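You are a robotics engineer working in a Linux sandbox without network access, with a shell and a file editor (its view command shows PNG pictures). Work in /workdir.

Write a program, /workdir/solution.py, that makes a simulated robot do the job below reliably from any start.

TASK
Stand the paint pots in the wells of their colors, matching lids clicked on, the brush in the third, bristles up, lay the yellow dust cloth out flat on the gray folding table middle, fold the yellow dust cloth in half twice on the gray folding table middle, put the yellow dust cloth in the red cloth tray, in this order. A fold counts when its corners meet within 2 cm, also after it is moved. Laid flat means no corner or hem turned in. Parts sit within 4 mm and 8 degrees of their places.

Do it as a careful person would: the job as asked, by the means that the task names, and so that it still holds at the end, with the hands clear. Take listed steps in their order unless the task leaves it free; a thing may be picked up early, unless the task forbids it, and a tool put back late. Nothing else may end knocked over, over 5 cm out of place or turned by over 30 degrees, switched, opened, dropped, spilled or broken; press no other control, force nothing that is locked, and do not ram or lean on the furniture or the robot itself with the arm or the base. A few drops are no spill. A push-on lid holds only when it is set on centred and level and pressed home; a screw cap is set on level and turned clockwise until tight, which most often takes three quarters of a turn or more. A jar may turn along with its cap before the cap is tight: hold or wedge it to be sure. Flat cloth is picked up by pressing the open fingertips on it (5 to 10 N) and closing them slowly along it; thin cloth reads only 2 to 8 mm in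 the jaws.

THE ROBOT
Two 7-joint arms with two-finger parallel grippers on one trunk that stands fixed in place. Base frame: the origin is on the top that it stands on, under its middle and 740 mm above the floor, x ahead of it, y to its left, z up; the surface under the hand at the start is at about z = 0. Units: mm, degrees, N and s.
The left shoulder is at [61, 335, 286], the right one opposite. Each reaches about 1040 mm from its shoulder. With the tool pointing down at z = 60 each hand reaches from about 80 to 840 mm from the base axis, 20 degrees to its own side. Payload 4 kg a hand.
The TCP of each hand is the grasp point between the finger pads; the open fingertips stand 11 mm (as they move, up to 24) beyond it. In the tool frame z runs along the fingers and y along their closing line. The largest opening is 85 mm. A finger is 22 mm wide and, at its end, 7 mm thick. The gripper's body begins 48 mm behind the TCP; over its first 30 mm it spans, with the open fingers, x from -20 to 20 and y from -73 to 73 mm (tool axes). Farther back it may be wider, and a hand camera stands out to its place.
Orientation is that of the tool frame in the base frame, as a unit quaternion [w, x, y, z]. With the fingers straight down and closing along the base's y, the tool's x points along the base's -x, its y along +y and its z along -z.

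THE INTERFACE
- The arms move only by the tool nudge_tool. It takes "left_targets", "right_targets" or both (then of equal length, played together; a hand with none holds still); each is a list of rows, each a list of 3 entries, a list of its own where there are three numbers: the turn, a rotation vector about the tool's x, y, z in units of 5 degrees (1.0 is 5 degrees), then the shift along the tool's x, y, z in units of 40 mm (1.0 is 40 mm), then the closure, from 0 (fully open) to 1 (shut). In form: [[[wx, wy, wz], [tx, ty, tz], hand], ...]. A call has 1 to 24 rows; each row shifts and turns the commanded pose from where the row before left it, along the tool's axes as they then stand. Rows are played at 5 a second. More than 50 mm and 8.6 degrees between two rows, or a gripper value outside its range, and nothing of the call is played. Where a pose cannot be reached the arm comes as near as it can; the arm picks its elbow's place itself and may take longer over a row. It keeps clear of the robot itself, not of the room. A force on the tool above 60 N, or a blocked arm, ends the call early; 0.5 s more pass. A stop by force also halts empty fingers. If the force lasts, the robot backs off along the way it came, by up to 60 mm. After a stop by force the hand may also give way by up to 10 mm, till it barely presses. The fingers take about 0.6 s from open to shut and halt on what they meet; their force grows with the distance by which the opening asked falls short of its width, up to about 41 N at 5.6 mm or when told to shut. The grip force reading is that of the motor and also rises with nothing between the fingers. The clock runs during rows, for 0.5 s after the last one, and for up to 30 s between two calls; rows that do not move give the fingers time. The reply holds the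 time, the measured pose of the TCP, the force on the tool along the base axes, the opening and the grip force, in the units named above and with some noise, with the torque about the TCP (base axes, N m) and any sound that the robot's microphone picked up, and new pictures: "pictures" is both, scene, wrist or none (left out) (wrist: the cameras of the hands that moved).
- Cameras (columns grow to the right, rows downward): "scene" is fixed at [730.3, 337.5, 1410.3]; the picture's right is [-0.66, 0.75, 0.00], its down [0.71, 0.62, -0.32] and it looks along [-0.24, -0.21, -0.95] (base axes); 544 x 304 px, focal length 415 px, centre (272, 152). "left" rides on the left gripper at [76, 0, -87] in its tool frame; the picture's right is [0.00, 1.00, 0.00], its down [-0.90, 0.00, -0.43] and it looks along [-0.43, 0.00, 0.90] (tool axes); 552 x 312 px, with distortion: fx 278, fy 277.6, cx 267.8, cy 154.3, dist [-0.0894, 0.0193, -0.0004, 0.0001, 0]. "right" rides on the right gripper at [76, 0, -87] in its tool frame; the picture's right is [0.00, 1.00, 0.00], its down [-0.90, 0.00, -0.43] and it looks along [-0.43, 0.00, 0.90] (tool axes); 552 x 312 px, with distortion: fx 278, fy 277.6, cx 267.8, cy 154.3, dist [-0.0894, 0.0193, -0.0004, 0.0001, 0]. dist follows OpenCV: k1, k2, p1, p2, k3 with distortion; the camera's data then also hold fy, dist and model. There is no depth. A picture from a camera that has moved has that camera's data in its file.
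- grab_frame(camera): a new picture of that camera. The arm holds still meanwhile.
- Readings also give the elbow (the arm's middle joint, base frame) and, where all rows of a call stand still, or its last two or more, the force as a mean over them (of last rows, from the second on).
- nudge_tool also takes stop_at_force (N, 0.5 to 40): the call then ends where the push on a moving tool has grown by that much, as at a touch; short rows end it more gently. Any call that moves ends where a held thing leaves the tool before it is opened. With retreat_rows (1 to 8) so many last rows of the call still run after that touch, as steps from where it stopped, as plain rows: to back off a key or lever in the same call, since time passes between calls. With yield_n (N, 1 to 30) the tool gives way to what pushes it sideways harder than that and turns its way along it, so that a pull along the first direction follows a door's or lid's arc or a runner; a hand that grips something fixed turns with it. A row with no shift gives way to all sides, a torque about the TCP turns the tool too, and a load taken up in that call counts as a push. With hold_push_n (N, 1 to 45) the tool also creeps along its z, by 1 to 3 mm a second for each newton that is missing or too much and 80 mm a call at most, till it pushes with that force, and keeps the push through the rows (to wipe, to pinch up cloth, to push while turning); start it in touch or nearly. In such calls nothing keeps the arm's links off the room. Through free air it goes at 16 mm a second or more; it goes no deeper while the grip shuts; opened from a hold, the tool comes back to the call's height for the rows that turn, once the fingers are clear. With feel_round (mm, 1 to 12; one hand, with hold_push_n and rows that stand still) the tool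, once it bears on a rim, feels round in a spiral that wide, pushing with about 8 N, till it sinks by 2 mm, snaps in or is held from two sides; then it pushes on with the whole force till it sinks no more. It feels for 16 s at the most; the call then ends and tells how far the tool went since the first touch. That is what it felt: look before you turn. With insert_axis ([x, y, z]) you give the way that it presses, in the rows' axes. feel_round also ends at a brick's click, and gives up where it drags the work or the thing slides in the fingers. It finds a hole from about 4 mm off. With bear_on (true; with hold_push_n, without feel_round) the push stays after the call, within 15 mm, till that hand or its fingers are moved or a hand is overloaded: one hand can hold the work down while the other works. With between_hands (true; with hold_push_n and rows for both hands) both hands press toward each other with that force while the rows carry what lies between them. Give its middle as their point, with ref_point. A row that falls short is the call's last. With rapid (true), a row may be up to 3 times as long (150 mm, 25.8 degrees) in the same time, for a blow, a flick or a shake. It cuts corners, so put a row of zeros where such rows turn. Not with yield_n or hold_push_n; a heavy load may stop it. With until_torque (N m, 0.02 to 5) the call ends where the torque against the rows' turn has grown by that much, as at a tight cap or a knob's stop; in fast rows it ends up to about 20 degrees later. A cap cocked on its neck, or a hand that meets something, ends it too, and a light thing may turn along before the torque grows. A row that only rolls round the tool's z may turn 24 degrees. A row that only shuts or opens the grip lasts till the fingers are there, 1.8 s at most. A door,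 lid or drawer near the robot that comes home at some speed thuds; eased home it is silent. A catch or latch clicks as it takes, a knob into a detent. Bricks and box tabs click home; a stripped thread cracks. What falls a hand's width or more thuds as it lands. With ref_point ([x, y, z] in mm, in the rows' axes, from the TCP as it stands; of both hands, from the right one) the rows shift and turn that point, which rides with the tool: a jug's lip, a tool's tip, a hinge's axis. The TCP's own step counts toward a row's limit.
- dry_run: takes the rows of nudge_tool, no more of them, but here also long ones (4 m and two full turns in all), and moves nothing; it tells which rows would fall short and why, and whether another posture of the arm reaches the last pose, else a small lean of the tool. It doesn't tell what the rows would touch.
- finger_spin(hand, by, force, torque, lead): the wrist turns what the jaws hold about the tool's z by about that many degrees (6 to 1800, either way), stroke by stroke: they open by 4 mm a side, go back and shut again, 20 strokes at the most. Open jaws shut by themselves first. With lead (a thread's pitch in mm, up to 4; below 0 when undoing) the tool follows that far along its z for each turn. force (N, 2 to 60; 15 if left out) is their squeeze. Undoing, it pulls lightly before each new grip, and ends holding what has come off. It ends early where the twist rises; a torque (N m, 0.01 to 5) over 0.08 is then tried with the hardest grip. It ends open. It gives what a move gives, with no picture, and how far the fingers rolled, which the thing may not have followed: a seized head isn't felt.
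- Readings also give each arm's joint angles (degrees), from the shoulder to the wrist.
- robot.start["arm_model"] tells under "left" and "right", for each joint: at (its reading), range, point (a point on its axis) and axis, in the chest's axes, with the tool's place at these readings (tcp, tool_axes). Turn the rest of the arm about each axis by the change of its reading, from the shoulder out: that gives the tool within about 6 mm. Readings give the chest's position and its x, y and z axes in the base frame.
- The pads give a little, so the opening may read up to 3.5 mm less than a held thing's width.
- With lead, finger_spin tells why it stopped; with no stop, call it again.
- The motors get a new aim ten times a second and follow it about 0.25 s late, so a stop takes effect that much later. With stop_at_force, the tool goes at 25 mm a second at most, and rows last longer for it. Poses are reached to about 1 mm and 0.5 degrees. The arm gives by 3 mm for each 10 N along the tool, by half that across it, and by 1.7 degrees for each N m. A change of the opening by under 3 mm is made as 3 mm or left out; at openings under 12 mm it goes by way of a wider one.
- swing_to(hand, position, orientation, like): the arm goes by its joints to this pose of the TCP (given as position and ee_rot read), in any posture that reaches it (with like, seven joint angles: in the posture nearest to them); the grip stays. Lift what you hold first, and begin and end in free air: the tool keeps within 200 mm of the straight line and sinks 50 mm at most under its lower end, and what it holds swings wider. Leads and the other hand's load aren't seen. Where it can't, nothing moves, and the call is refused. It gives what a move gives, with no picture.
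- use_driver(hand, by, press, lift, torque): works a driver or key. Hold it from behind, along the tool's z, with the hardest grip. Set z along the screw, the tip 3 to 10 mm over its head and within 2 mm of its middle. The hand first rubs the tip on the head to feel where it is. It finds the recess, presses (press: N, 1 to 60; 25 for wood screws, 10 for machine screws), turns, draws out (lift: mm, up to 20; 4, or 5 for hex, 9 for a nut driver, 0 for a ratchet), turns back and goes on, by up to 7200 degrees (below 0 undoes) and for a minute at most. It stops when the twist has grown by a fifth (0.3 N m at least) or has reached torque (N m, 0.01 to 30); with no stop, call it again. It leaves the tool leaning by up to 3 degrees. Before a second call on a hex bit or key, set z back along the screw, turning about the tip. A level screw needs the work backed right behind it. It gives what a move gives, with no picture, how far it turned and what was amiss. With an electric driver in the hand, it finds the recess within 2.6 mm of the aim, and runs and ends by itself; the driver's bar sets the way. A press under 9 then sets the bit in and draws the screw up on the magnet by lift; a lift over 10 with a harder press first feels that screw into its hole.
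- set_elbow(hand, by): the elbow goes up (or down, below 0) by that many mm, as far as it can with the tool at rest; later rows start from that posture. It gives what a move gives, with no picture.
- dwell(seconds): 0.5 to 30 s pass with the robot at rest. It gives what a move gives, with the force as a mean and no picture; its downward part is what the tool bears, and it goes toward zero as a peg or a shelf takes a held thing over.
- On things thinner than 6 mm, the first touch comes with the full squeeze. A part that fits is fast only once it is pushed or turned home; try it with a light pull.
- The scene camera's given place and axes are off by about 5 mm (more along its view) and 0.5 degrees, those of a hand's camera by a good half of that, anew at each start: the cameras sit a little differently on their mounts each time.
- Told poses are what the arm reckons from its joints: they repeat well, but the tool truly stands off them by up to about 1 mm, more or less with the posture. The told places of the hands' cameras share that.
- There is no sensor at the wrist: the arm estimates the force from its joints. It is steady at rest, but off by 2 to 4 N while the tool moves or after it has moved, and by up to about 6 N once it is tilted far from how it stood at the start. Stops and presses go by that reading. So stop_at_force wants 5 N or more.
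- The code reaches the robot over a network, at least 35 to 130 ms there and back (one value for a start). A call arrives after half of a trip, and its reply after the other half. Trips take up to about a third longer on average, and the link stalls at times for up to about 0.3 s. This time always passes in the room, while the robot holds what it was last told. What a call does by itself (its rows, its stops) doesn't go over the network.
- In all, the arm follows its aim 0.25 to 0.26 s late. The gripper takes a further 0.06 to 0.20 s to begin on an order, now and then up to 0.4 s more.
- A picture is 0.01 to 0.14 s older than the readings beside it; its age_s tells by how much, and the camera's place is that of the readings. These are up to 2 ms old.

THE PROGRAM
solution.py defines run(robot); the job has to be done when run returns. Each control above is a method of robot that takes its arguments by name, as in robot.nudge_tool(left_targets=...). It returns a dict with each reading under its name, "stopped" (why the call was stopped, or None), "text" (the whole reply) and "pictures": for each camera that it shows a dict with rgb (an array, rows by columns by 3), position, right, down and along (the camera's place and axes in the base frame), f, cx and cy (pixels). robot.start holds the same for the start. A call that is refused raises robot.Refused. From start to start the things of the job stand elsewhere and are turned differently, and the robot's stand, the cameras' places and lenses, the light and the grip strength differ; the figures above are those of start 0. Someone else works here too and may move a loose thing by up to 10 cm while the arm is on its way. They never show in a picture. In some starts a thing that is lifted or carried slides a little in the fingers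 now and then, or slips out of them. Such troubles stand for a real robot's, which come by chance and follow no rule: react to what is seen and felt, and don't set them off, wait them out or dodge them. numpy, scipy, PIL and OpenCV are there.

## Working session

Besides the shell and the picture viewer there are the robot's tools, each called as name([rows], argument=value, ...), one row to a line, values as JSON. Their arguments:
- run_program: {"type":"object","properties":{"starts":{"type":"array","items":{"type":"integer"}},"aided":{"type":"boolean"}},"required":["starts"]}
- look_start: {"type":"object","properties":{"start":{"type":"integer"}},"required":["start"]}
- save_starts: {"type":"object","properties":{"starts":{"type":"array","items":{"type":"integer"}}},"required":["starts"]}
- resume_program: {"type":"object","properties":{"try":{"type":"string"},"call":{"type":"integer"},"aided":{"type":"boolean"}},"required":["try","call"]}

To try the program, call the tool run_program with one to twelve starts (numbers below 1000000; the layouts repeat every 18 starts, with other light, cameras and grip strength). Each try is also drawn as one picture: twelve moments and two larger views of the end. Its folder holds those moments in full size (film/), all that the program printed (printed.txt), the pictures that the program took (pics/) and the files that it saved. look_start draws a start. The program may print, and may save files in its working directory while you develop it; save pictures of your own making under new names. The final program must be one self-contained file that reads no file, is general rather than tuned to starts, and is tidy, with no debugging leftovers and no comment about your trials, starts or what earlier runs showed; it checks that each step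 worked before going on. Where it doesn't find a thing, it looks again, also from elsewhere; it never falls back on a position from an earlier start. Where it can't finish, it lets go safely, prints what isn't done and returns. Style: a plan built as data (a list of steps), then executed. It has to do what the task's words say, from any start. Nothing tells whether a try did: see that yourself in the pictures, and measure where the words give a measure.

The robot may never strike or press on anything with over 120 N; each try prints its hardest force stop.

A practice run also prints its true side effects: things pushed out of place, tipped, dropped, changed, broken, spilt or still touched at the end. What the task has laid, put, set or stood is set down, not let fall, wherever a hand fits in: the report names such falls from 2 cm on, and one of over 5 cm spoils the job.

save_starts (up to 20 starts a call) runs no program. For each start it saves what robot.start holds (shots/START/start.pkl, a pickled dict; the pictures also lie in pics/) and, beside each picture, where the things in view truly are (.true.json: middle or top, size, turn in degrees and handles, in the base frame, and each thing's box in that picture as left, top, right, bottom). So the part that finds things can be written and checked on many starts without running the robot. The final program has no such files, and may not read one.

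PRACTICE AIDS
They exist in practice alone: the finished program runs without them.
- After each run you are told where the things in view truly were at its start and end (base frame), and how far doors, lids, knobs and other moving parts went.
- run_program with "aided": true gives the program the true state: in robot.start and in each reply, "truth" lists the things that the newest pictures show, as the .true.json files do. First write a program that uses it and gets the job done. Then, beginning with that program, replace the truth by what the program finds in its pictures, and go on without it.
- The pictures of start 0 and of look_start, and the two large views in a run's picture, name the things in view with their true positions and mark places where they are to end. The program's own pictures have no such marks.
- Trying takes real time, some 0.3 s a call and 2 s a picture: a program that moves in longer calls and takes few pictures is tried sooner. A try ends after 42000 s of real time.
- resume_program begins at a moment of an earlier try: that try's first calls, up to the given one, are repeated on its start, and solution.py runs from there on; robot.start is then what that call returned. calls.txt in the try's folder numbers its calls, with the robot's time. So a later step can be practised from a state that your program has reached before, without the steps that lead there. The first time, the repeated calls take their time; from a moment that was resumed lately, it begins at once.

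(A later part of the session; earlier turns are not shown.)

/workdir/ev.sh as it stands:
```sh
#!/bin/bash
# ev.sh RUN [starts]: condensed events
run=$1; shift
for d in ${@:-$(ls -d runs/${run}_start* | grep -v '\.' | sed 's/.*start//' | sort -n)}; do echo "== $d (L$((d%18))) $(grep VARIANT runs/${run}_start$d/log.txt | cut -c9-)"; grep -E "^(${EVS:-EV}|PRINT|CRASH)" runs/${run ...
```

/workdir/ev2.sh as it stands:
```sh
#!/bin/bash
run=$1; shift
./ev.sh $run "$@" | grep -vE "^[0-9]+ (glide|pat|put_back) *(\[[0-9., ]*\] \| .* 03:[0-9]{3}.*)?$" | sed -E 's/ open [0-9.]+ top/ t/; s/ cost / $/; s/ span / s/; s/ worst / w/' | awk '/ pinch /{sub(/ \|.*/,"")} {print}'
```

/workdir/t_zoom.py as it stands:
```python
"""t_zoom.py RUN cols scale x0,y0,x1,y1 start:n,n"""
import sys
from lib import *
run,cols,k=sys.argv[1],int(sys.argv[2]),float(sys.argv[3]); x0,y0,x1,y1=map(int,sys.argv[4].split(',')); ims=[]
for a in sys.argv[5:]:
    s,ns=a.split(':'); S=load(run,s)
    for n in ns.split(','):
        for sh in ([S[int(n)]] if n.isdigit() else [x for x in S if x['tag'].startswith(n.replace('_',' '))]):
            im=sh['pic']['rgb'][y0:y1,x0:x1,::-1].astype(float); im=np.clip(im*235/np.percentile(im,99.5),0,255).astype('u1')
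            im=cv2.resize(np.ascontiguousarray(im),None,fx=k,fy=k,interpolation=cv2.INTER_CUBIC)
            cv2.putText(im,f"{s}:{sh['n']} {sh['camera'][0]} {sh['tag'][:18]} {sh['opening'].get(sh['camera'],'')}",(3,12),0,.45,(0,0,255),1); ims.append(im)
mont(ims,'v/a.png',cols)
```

```bash
cd /workdir
python3 t_zoom.py 022 8 1.55 200,110,345,245 46:43,45,47,49,44,46,48,50 64:44,46,48,50,45,47,49,51 53:49,51,53,55,50,52,54,56 20:45,47,49,51,46,48,50,52 48:45,47,49,51,46,48,50,52 38:46,48,50,52,47,49,51,53 45:48,50,52,54,49,51,53,55 50:51,53,55,57,52,54,56,58
```

```text
(no output)
```

View /workdir/v/a.png

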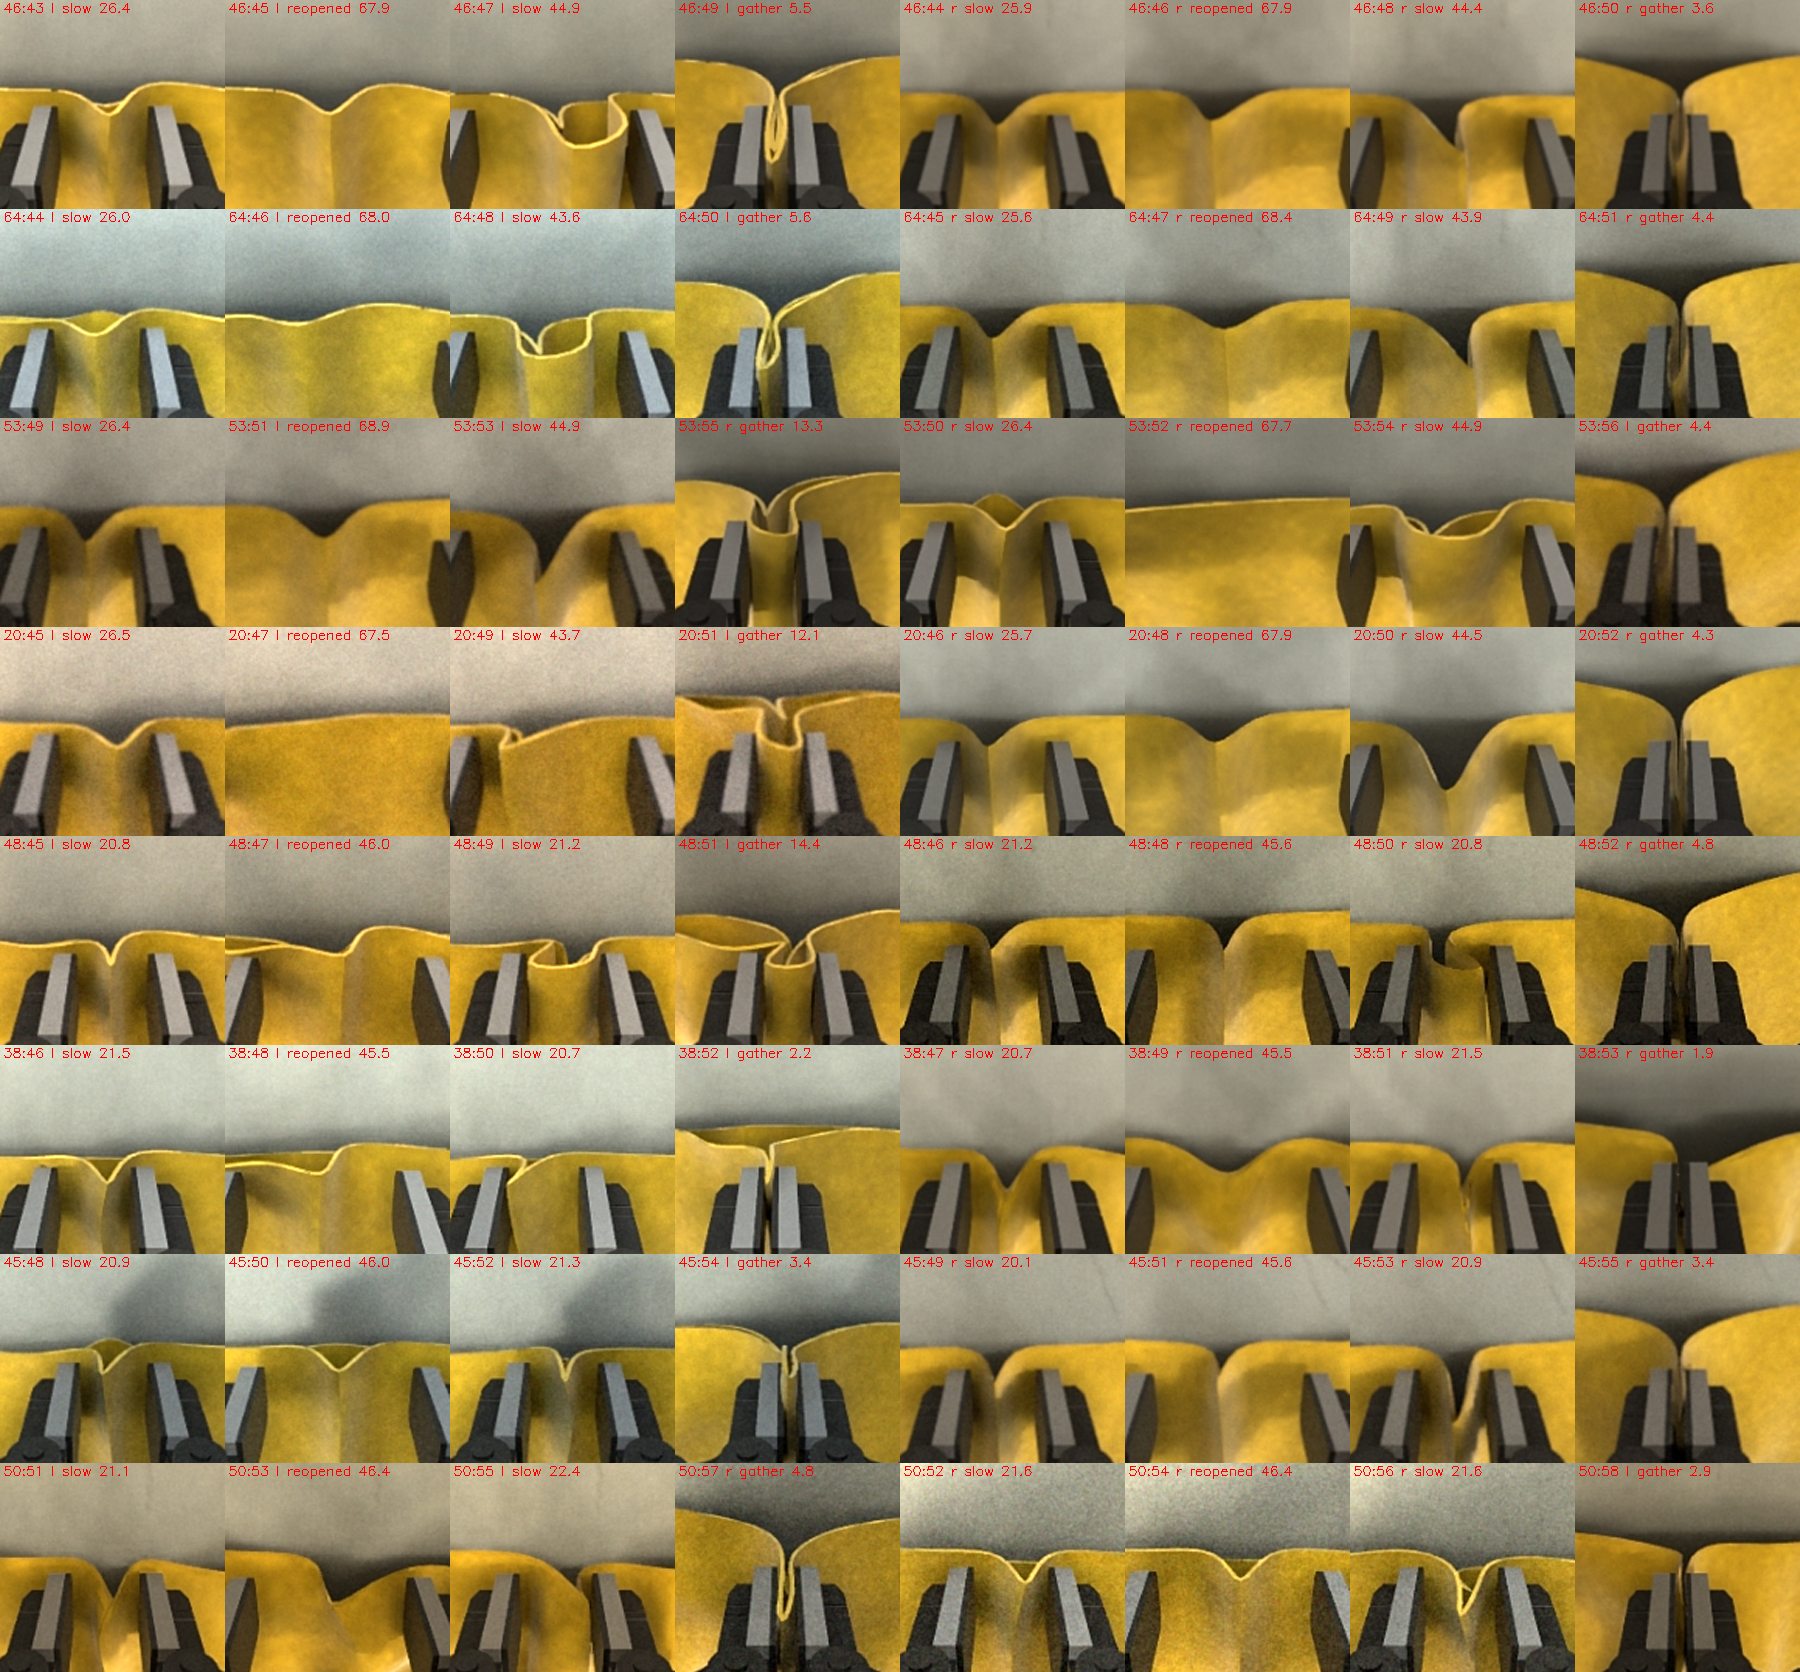

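```bash
cd /workdir; ls; wc -l src/*.py
```

```text
build.sh
close.py
data.pk
ev.sh
ev2.sh
fake.py
heaps.pk
lib.py
mont.py
mounts013.pkl
old
pics
raw.py
runs
shots
show.py
solution.py
src
start0
t_box.py
t_corn.py
t_data.py
t_exp.py
t_f2.py
t_fake.py
t_first.py
t_fit.py
t_flat.py
t_half.py
t_heap.py
t_heaps.py
t_hems.py
t_hv.py
t_p2.py
t_seek.py
t_seq.py
t_shots.py
t_sides.py
t_top.py
t_x.py
t_zoom.py
v
   254 src/a_core.py
   346 src/b_plan.py
   183 src/c_sight.py
   280 src/d_things.py
    58 src/dev.py
    71 src/dev2.py
   375 src/e_parts.py
   133 src/f_sheet.py
   385 src/g_cloth.py
   267 src/h_work.py
    64 src/i_main.py
    94 src/x1.py
   126 src/x10.py
    83 src/x11.py
    14 src/x12.py
    77 src/x2.py
   127 src/x3.py
    85 src/x4.py
   135 src/x5.py
   183 src/x6.py
    17 src/x7.py
     5 src/x8.py
   127 src/x9.py
  3489 total
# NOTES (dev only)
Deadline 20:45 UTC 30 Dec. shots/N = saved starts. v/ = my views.
```

```bash
cd /workdir; cat src/g_cloth.py
```

```text
# ---------------------------------------------------------------- handling the cloth
# Most moves with the cloth are of one kind: pinch it, let it hang, glide it onto the table and let go.
# Held by two corners it spreads out. Held by the ends of its middle line it falls in half, corner on corner.

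MIDDLE_SIZE = 400.0
ROBOT_BLOCKS = [block((0, 0), (0, 0), 50, 60), block((0, 0), (42, 0), 32, 110),
                block((61, 335), (61, 335), 54, 300), block((61, -335), (61, -335), 54, 300)]


@dataclasses.dataclass
class Grip:
    """A place to pinch: the fingers close along the heading, give or take the play in degrees."""
    xy: np.ndarray
    heading: float
    opening: float
    play: float = 0.0
    height: float = 2.0
    upright: float = 12.0       # the lean that costs one
    slant: float = None         # at a corner: from the heading to the line that halves the corner


@dataclasses.dataclass
class Hold:
    """How the cloth hangs from its grips, and how it is to lie behind them when it has landed."""
    grips: list
    span: float                 # between the hands
    drop: float                 # from the fingertips down to the hem
    lead: float                 # of the cloth ahead of the hands
    width: float
    body: float = None          # held by an edge or a corner: the heading from there into the cloth
    lean: tuple = (0.0,)        # of the fingers, in the last keys
    strict: float = 12.0        # the miss of that lean that costs one
    bias: float = 0.0           # of the pinches, forward
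    stray: float = 25.0         # the cost of landing wholly outside the table's middle
    nearest: float = 0.0        # the least x that is sought for the middle of the landed cloth
    then: object = None         # from a flight to the holds that may come next, the likeliest first
    after: object = None        # from a flight to the further cost of how it leaves the cloth

    @property
    def length(self):
        return self.drop + self.lead

    @property
    def glide(self):
        """Rows of distance ahead and height of the fingertips that lay the cloth out behind them, hem first."""
        drop = self.drop
        return np.array([(0, drop + 18), (70, drop - 22), (drop / 2 + 58, drop / 2), (drop + 14, 32), (drop + 36, 18)])


class Lay(Hold):
    """A hold by an edge. Its glide ends straight down, so that the held hem lands ahead, and with a stroke onward."""
    OVER, SLANT, PULL, LEAN = 28.0, -4.0, 2.8, 28.0

    @property
    def length(self):
        return self.drop + self.lead + 20

    @property
    def glide(self):
        drop, end = self.drop, self.drop + 32
        return np.vstack([super().glide[:3], (drop + 10, self.OVER + 16), (end, self.OVER),
                          (end + self.SLANT, 10), (end + self.SLANT, 5), (end + 35, 5)])


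@dataclasses.dataclass
class Flight:
    """A planned move: each hand's grip and its keys from the pinch on, and how the cloth lands."""
    cost: float
    hold: Hold
    grips: dict
    keys: dict
    course: float
    shape: np.ndarray           # the landed cloth's corners, the two by the hands first

    def part(self, first, last=None):
        return [keys[first:last] for keys in self.keys.values()]


class ClothHandler:
    """Plans and makes single moves with the cloth."""

    def __init__(self, scene):
        self.scene, self.body = scene, scene.body

    # ------------------------------------------------------------ planning

    @staticmethod
    def pinch_ways(hand, grip):
        """The ways down onto a grip, with their costs."""
        ways, costs = [], []
        for turn in (0.0, -grip.play, grip.play)[:3 if grip.play else 1]:
            for yaw in hand.yaws(grip.xy, grip.heading + 90 + turn):
                for lean in (0, -4, 4, -10, 10, -20, 20):
                    low = tip_pose(grip.xy + heading(yaw) * lean * 0.4, grip.height + abs(lean) * 0.17, yaw,
                                   heading(yaw) * lean, grip.opening)
                    ways.append([moved(low, dz=SAFE_HEIGHT), moved(low, dz=40), low])
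                    costs.append((turn / 15) ** 2 + (lean / grip.upright) ** 2)
        return np.array(ways), np.array(costs)

    def pinches(self, grips, keep=3):
        """The cheapest ways to take the grips, no two alike in their wrists' turns: (cost, {hand: (grip, pose)})."""
        body, found = self.body, []
        for hands in itertools.permutations(body.hands):
            options = [self.pinch_ways(hand, grip) for hand, grip in zip(hands, grips)]
            options += [(np.array([[body.rest_pose(hands[1])] * 3]), 0.0)] * (2 - len(grips))
            trials = [Rehearsal(hand, ways, body.blocks(), steps=1) for hand, (ways, _) in zip(hands, options)]
            costs = [trial.cost + extra for trial, (_, extra) in zip(trials, options)]
            picks = np.array(list(itertools.product(*[np.argsort(cost)[:10] for cost in costs])))
            gaps = gap_between(trials[0].balls[picks[:, 0]], COARSE_RADII, trials[1].balls[picks[:, 1]], COARSE_RADII)
            total = sum(cost[pick] for cost, pick in zip(costs, picks.T)) + 2 * squeeze(gaps.min(1), 10, 45)
            seen = []
            for i in np.argsort(total):
                lows = np.array([trial.ways[pick, -1] for trial, pick in zip(trials, picks[i])])
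                if total[i] < FORBIDDEN and all(abs(lows[:, 3] - other).max() > 90 for other in seen):
                    seen.append(lows[:, 3])
                    found.append((float(total[i]), dict(zip(hands, zip(grips, lows)))))
        return sorted(found, key=lambda option: option[0])[:keep]

    def ease(self, grips):
        """The cost of taking these grips."""
        return min([FORBIDDEN] + [cost for cost, _ in self.pinches(grips, 1)])

    def outside(self, corners):
        """The share of a rectangle that lies outside the table's middle."""
        u, v = (share.reshape(-1, 1) for share in np.meshgrid(*[np.linspace(0.03, 0.97, 12)] * 2))
        points = corners[..., :1, :] + u * (corners[..., 1:2, :] - corners[..., :1, :]) \
            + v * (corners[..., 3:, :] - corners[..., :1, :])
        return np.clip((abs(points - self.scene.middle).max(-1) - MIDDLE_SIZE / 2) / 24 + 0.5, 0, 1).mean(-1)

    def room(self, points):
        """How far these places on the table are from the robot and from all that stands there."""
        tray = self.scene.tray
        beside = (abs(spun(points - tray.xy, -tray.yaw)) - (tray.LENGTH / 2, tray.WIDTH / 2)).max(-1)
        return np.minimum(plan_gap(points, np.array(ROBOT_BLOCKS + self.body.things())).min(-1), beside)

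    def landings(self, hold):
        """Places to land the cloth on: rows of cost, the hands' last x and y, and their course; and the cloth's corners."""
        shifts = np.array([(x, y) for x in range(-40, 161, 20) for y in range(-120, 121, 30)], float)
        centres = np.maximum(self.scene.middle, (hold.nearest, -math.inf)) + shifts
        along, aside = np.linspace(20 - hold.glide[-1, 0], hold.lead + 6, 21), np.linspace(-0.5, 0.5, 17) * hold.width
        swept = np.array([*itertools.product(along, aside[::8]), *itertools.product(along[::10], aside)])
        rows, corners = [], []
        for course in range(-180, 180, 15):
            ends = centres + heading(course) * (hold.length / 2 - hold.lead)
            shapes = centres[:, None] + rectangle((0, 0), course, hold.length, hold.width)
            cost = hold.stray * self.outside(shapes) + (shifts ** 2).sum(1) / 130 ** 2 \
                + 2 * squeeze(self.room(ends[:, None] + spun(swept, course)).min(1), 4, 25)
            best = np.argsort(cost)[[0, 1, 2, 4, 7, 11, 17, 25]]
            rows.append(np.c_[cost[best], ends[best], np.full(len(best), course)]), corners.append(shapes[best])
        rows, corners = np.vstack(rows), np.vstack(corners)
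        return rows[rows[:, 0] < FORBIDDEN], corners[rows[:, 0] < FORBIDDEN]

    @staticmethod
    def ways(hold, taken, ends, courses):
        """For each landing, each hand's keys from the pinch to the end of the glide, and how far the cloth turns."""
        glide, places = hold.glide, np.array([grip.xy for grip, _ in taken.values()])
        centre = places.mean(0)
        line = bearing(places[0] - places[-1]) if len(places) == 2 else hold.body + 90
        if hold.body is None:
            turns = wrap(courses - line - 90, 180)
        else:
            ahead = line + 90 + 180 * (abs(wrap(line + 90 - hold.body)) < 90)
            turns = wrap(courses - ahead)
        onward, before = (np.array([heading(angle) for angle in angles]) for angles in (courses, courses - turns))
        shares = np.r_[0, 0, 0.33, 0.67, [1] * (1 + len(glide))]
        ways = {}
        for (hand, (grip, low)), side in zip(taken.items(), (1, -1) if len(places) == 2 else (0,)):
            half = np.array([[heading(line + turn * share) * side for share in shares] for turn in turns])
            keys = np.zeros(half.shape[:2] + (7,))
            keys[:, :, :2] = centre + (ends - onward * glide[-1, 0] - centre)[:, None] * shares[:, None] + half * hold.span / 2
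            keys[:, 5:, :2] += onward[:, None] * glide[:, :1]
            keys[:, 0, :2] = grip.xy
            keys[:, :, 2] = np.r_[max(min(110.0, hold.drop / 2), tip_of(low)[2]), [hold.drop + 45] * 4, glide[:, 1]]
            twist = 0.0
            if grip.slant is not None:
                twist = wrap(bearing(-heading(line) * side - heading(ahead)) - grip.heading - grip.slant)
            keys[:, :, 3] = low[3] + turns[:, None] * shares + twist * np.r_[0, 0.5, [1] * (3 + len(glide))]
            ways[hand] = keys
        wishes = onward[:, None] * np.r_[[0] * (len(shares) - len(hold.lean)), hold.lean][:, None]
        leans = easy_leans({hand: keys[:, :, :3].reshape(-1, 3) for hand, keys in ways.items()}, wishes.reshape(-1, 2))
        for hand, (grip, low) in taken.items():
            keys = ways[hand]
            keys[:, :, 4:6] = leans[hand].reshape(wishes.shape)
            keys[:, 0, 4:6] = (keys[:, 0, 4:6] + low[4:6]) / 2
            ways[hand] = np.concatenate([np.tile(low, (len(turns), 1, 1)), by_tips(keys)], 1)
            ways[hand][:, :2, :2] += before[:, None] * hold.bias
        return ways, turns

    def flights(self, hold):
        """The flights that can be made with a hold, the easiest first."""
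        pinches = self.pinches(hold.grips)
        rows, shapes = self.landings(hold) if pinches else ((), ())
        flights = []
        for cost, taken in pinches if len(rows) else ():
            ways, turns = self.ways(hold, taken, rows[:, 1:3], rows[:, 3])
            total = cost + rows[:, 0] + (turns / 120) ** 2
            easy, onward = np.ones(len(rows), bool), np.array([heading(course) for course in rows[:, 3]])
            for hand, keys in ways.items():
                leans = (keys[:, -len(hold.lean):, 4:6] * onward[:, None]).sum(2)
                total += (((leans - hold.lean) / hold.strict) ** 2).mean(1)
                azimuth = np.degrees(np.arctan2(*(keys[:, :, 1::-1] - hand.model.shoulder[1::-1]).transpose(2, 0, 1)))
                easy &= abs(keys[:, :, 3] - azimuth).max(1) < 185
            picks = np.flatnonzero(easy)[np.argsort(total[easy])[:48]]
            strains = self.body.rate({hand: keys[picks] for hand, keys in ways.items()}) if len(picks) else ()
            flights += [(Flight(total[i] + strain, hold, {hand: grip for hand, (grip, _) in taken.items()},
                                {hand: keys[i] for hand, keys in ways.items()}, rows[i, 3], shapes[i]), strain)
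                        for i, strain in zip(picks, strains)]
        flights.sort(key=lambda pair: pair[0].cost)
        for flight, strain in flights[:3] if flights and flights[0][0].cost >= FORBIDDEN else ():
            eased, flight.keys = self.body.polish(flight.keys, np.r_[[0.02] * (len(hold.glide) + 4), 0.1, 0.3])
            flight.cost += eased - strain
        return sorted((flight for flight, _ in flights if flight.cost < FORBIDDEN), key=lambda flight: flight.cost)

    def plan(self, hold):
        """The best flight for a hold, with a view to the move that is to follow it; or None."""
        tried = []
        for flight in self.flights(hold):
            if flight.cost >= min([FORBIDDEN] + [other.cost - 0.3 for other in tried]) or len(tried) == 16:
                break
            if all(abs(flight.shape - other.shape).max() > 45 for other in tried):
                flight.cost += hold.after(flight) if hold.after else 0
                if hold.then:
                    flight.cost += min(FORBIDDEN / 2, max(self.ease(following.grips) for following in hold.then(flight)))
                tried.append(flight)
        tried.sort(key=lambda flight: flight.cost)
        for flight in tried[:4]:
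            if not hold.then or flight.cost < FORBIDDEN / 2 and self.flights(hold.then(flight)[0]):
                return flight
            flight.cost = max(flight.cost, FORBIDDEN / 2)
        return tried[0] if tried else None

    # ------------------------------------------------------------ moving

    def touch_down(self, lows, force):
        """Sets the fingertips on the cloth in these poses; a hand with none keeps out of the way."""
        body = self.body
        body.travel({hand: moved(lows[hand], dz=SAFE_HEIGHT) if hand in lows else body.rest_pose(hand) for hand in body.hands})
        body.play_out(Path(*lows).to(*[moved(low, dz=14) for low in lows.values()])
                      .to(*[moved(low, dz=1) for low in lows.values()], rows=2))
        body.play(Path(*lows).wait(4), hold_push_n=force)

    def slide_jaws(self, hands, openings, force, stroke=(0.0, 0.0)):
        """Opens or closes the fingers step by step while their tips stay pressed on the cloth."""
        path, step = Path(*hands), np.array(stroke) / len(openings)
        for opening in openings:
            path.to(*[moved(p, step, 0.6 * (tip_reach(opening) - tip_reach(p[6])), opening) for p in path.ends()])
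        self.body.play(path.wait(2) if step.any() else path, hold_push_n=force)

    def pinch(self, flight, force):
        """Pinches the cloth up and lifts it a little; gives the thickness in each of the hold's grips."""
        hands, opening = list(flight.keys), flight.hold.grips[0].opening
        self.touch_down({hand: keys[0] for hand, keys in flight.keys.items()}, force)
        self.slide_jaws(hands, [*np.linspace(opening, 14, round(opening / 16))[1:], 0.0], force)
        self.body.play_out(Path(*hands).up(28, speed=60))
        return np.array([hand.opening for hand in hands])

    def gather(self, flight, stages, force):
        """Pinches up two layers in stages, each from one opening to another, so that both rise in one ridge."""
        hands, body = list(flight.keys), self.body
        tips = [np.r_[tip_of(keys[0]), keys[0, 3:]] for keys in flight.keys.values()]
        for stage, (wide, narrow) in enumerate(stages):
            lows = [by_tips(moved(p, opening=wide)) for p in tips]
            if stage:
                body.play_out(Path(*hands).up(5, speed=40).to(*[moved(low, dz=9) for low in lows], rows=4).wait(1))
                self.mark('reopened')
                body.play_out(Path(*hands).to(*[moved(low, dz=2) for low in lows]))
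                body.play(Path(*hands).wait(4), hold_push_n=force)
            else:
                self.touch_down(dict(zip(hands, lows)), force)
            slow = np.arange(wide, max(narrow, wide - 26, 14), -4.0)[1:]
            self.slide_jaws(hands, slow, force)
            self.mark('slow')
            self.slide_jaws(hands, [*np.arange(slow[-1], max(narrow, 12), -8.0)[1:], narrow], force)
        body.play_out(Path(*hands).up(28, speed=60))
        return np.array([hand.opening for hand in hands])

    def mark(self, tag):
        pass

    def put_back(self, flight):
        """Undoes a pinch: the fingers draw the cloth flat again as they open."""
        hands, opening = list(flight.keys), flight.hold.grips[0].opening
        self.body.play_out(Path(*hands).up(-27, speed=60))
        self.body.play(Path(*hands).wait(2), hold_push_n=6)
        self.slide_jaws(hands, np.linspace(14, min(FULL_OPEN, opening + 2), round(opening / 14)), 6)
        self.body.play_out(Path(*hands).up(30, speed=90))

    def hang(self, flight):
        """Lifts the pinched cloth and draws the hands apart, a hem till it is taut. The rest of the flight keeps that span."""
        hands, wide = list(flight.keys), [keys[2] for keys in flight.keys.values()]
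        slack = max(0.0, flight.hold.span - apart(flight.hold.grips[0].xy, flight.hold.grips[-1].xy))
        line = unit((tip_of(wide[0]) - tip_of(wide[-1]))[:2])

        def widened(by):
            return [moved(p, side * line * by / 2) for p, side in zip(wide, (1, -1))]

        def tension():
            return float((hands[-1].force - hands[0].force)[:2] @ line / 2)

        self.body.play_out(Path(*hands).through(flight.part(1, 2), 130).through([[p] for p in widened(-slack)], 190).wait(1))
        if len(hands) < 2:
            return
        gain = 0.0
        if slack > 8 and self.body.play(Path(*hands).to(*wide, speed=14), stop_at_force=12):
            gain = apart(*[tip_of(hand.pose) for hand in hands]) - flight.hold.span - 8
        if isinstance(flight.hold, Lay):
            for gain in gain + np.arange(0, 21, 4):
                self.body.play_out(Path(*hands).to(*widened(gain)).wait(3))
                if tension() > Lay.PULL:
                    break
            log('EV taut', round(flight.hold.span + gain), round(tension(), 1))
        first, second = flight.part(2)
        lines = (first - second)[:, :2] / np.linalg.norm((first - second)[:, :2], axis=1, keepdims=True)
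        first[:, :2] += lines * gain / 2
        second[:, :2] -= lines * gain / 2

    def glide(self, flight):
        """Lets the pinched cloth hang, and lays it out behind the hands."""
        hands = list(flight.keys)
        self.hang(flight)
        self.body.play_out(Path(*hands).through(flight.part(2, 7), 190).wait(4))
        self.body.play_out(Path(*hands).through(flight.part(7, 9), 150).through(flight.part(9, 11), 90))

    def let_go(self, flight):
        """Lets go of a crease and draws the fingers off it."""
        path = Path(*flight.keys).grip(36, 2).wait(1)
        self.body.play_out(path.to(*[moved(p, heading(flight.course) * 40, 30) for p in path.ends()], speed=80).up(70))

    def set_down(self, flight):
        """Lands the held hem. The fingers open, pressed on it, as they stroke onward, and so draw the pinches flat."""
        hands, landed = list(flight.keys), [moved(keys[-2], dz=np.linalg.norm(keys[-2, 4:6]) * 0.17) for keys in flight.keys.values()]
        self.body.play_out(Path(*hands).through(flight.part(-3, -2), 60).to(*landed, speed=60).wait(1))
        self.body.play(Path(*hands).wait(3), hold_push_n=7)
        self.slide_jaws(hands, np.linspace(12, 44, 5), 7, heading(flight.course) * np.diff(flight.hold.glide[-2:, 0]))
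        self.body.play_out(Path(*hands).up(30, speed=90).up(70))

    def pat(self, spots, outward, height=2.0):
        """Presses a crease flat with the shut fingertips, spot after spot, with their broad side outward."""
        body, options = self.body, []
        for hand in body.hands:
            ways, costs = [], []
            for yaw, lean, aside in itertools.product(hand.yaws(spots[0], bearing(outward) + 90), (0, -10, 10, -20, 20), (0, -5, 5)):
                lows = [tip_pose(spot, height + abs(aside) * 0.19, yaw, outward * lean + across(outward) * aside)
                        for spot in (spots[0], spots[-1])]
                ways.append([moved(lows[0], dz=SAFE_HEIGHT), *lows, moved(lows[1], dz=SAFE_HEIGHT)])
                costs.append((lean / 14) ** 2 + (aside / 4) ** 2)
            costs = body.rate({hand: np.array(ways)}) + costs
            options.append((costs.min() + (hand is body.right), hand, ways[np.argmin(costs)]))
        cost, hand, way = min(options, key=lambda option: option[0])
        if cost >= FORBIDDEN:
            for part in np.array_split(spots, 2) if len(spots) > 2 else ():
                self.pat(part, outward, height)
            return
        body.travel({other: way[0] if other is hand else body.rest_pose(other) for other in body.hands})
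        path = Path(hand)
        for low in np.linspace(way[1], way[2], len(spots)):
            body.play_out(path.to(moved(low, dz=20)).to(moved(low, dz=3), speed=50))
            body.play(Path(hand).wait(5), hold_push_n=14)
            path = Path(hand).to(moved(low, dz=20))
        body.play_out(path.up(80))

    def drag(self, corners, goal):
        """Slides a folded cloth, with the open fingertips pressed on its middle, till its corners lie at the goal."""
        hand, start, end = self.body.left, corners.mean(0), goal.mean(0)
        diagonal = bearing(corners[3] - corners[1])
        shares, ways, costs = np.linspace(0, 1, 7), [], []
        least = wrap(bearing(goal[3] - goal[1]) - diagonal)
        for bow, late, yaw, lean, whole in itertools.product((0, 0.12, -0.1, -0.2), (0.0, 0.35), hand.yaws(start, diagonal, 45),
                                                             (0, -8, 8, -16, 16), (least, least + 360)[:1 + (least < -90)]):
            places = start + np.outer(shares, end - start) + np.outer(np.sin(np.pi * shares ** 0.7), across(end - start) * bow)
            turns = whole * np.clip((shares - late) / 0.6, 0, 1)
            room = self.room(np.array([place + spun(corners - start, turn) for place, turn in zip(places, turns)]))
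            ways.append([pose(place, 7 + abs(lean) * 0.17, yaw + turn, heading(yaw + turn) * lean, 80) for place, turn in zip(places, turns)])
            costs.append(abs(bow) * 8 + abs(lean) / 4 + late + abs(whole) / 90 + abs(wrap(yaw - diagonal - 90, 180)) / 20
                         + 3 * np.minimum(squeeze(room[1:].min(), 0, 30), 20))
        ways = by_tips(ways)
        costs = self.body.rate({hand: ways}) + costs
        if costs.min() >= FORBIDDEN:
            raise Trouble("no way to slide the cloth")
        way = ways[np.argmin(costs)]
        self.touch_down({hand: way[0]}, 9)
        self.body.play(Path(hand).through([way[1:] + np.eye(7)[2] * (hand.aim[2] - way[0, 2])], 90).wait(1), hold_push_n=9)
        self.body.play_out(Path(hand).up(30, speed=80).up(70))
```

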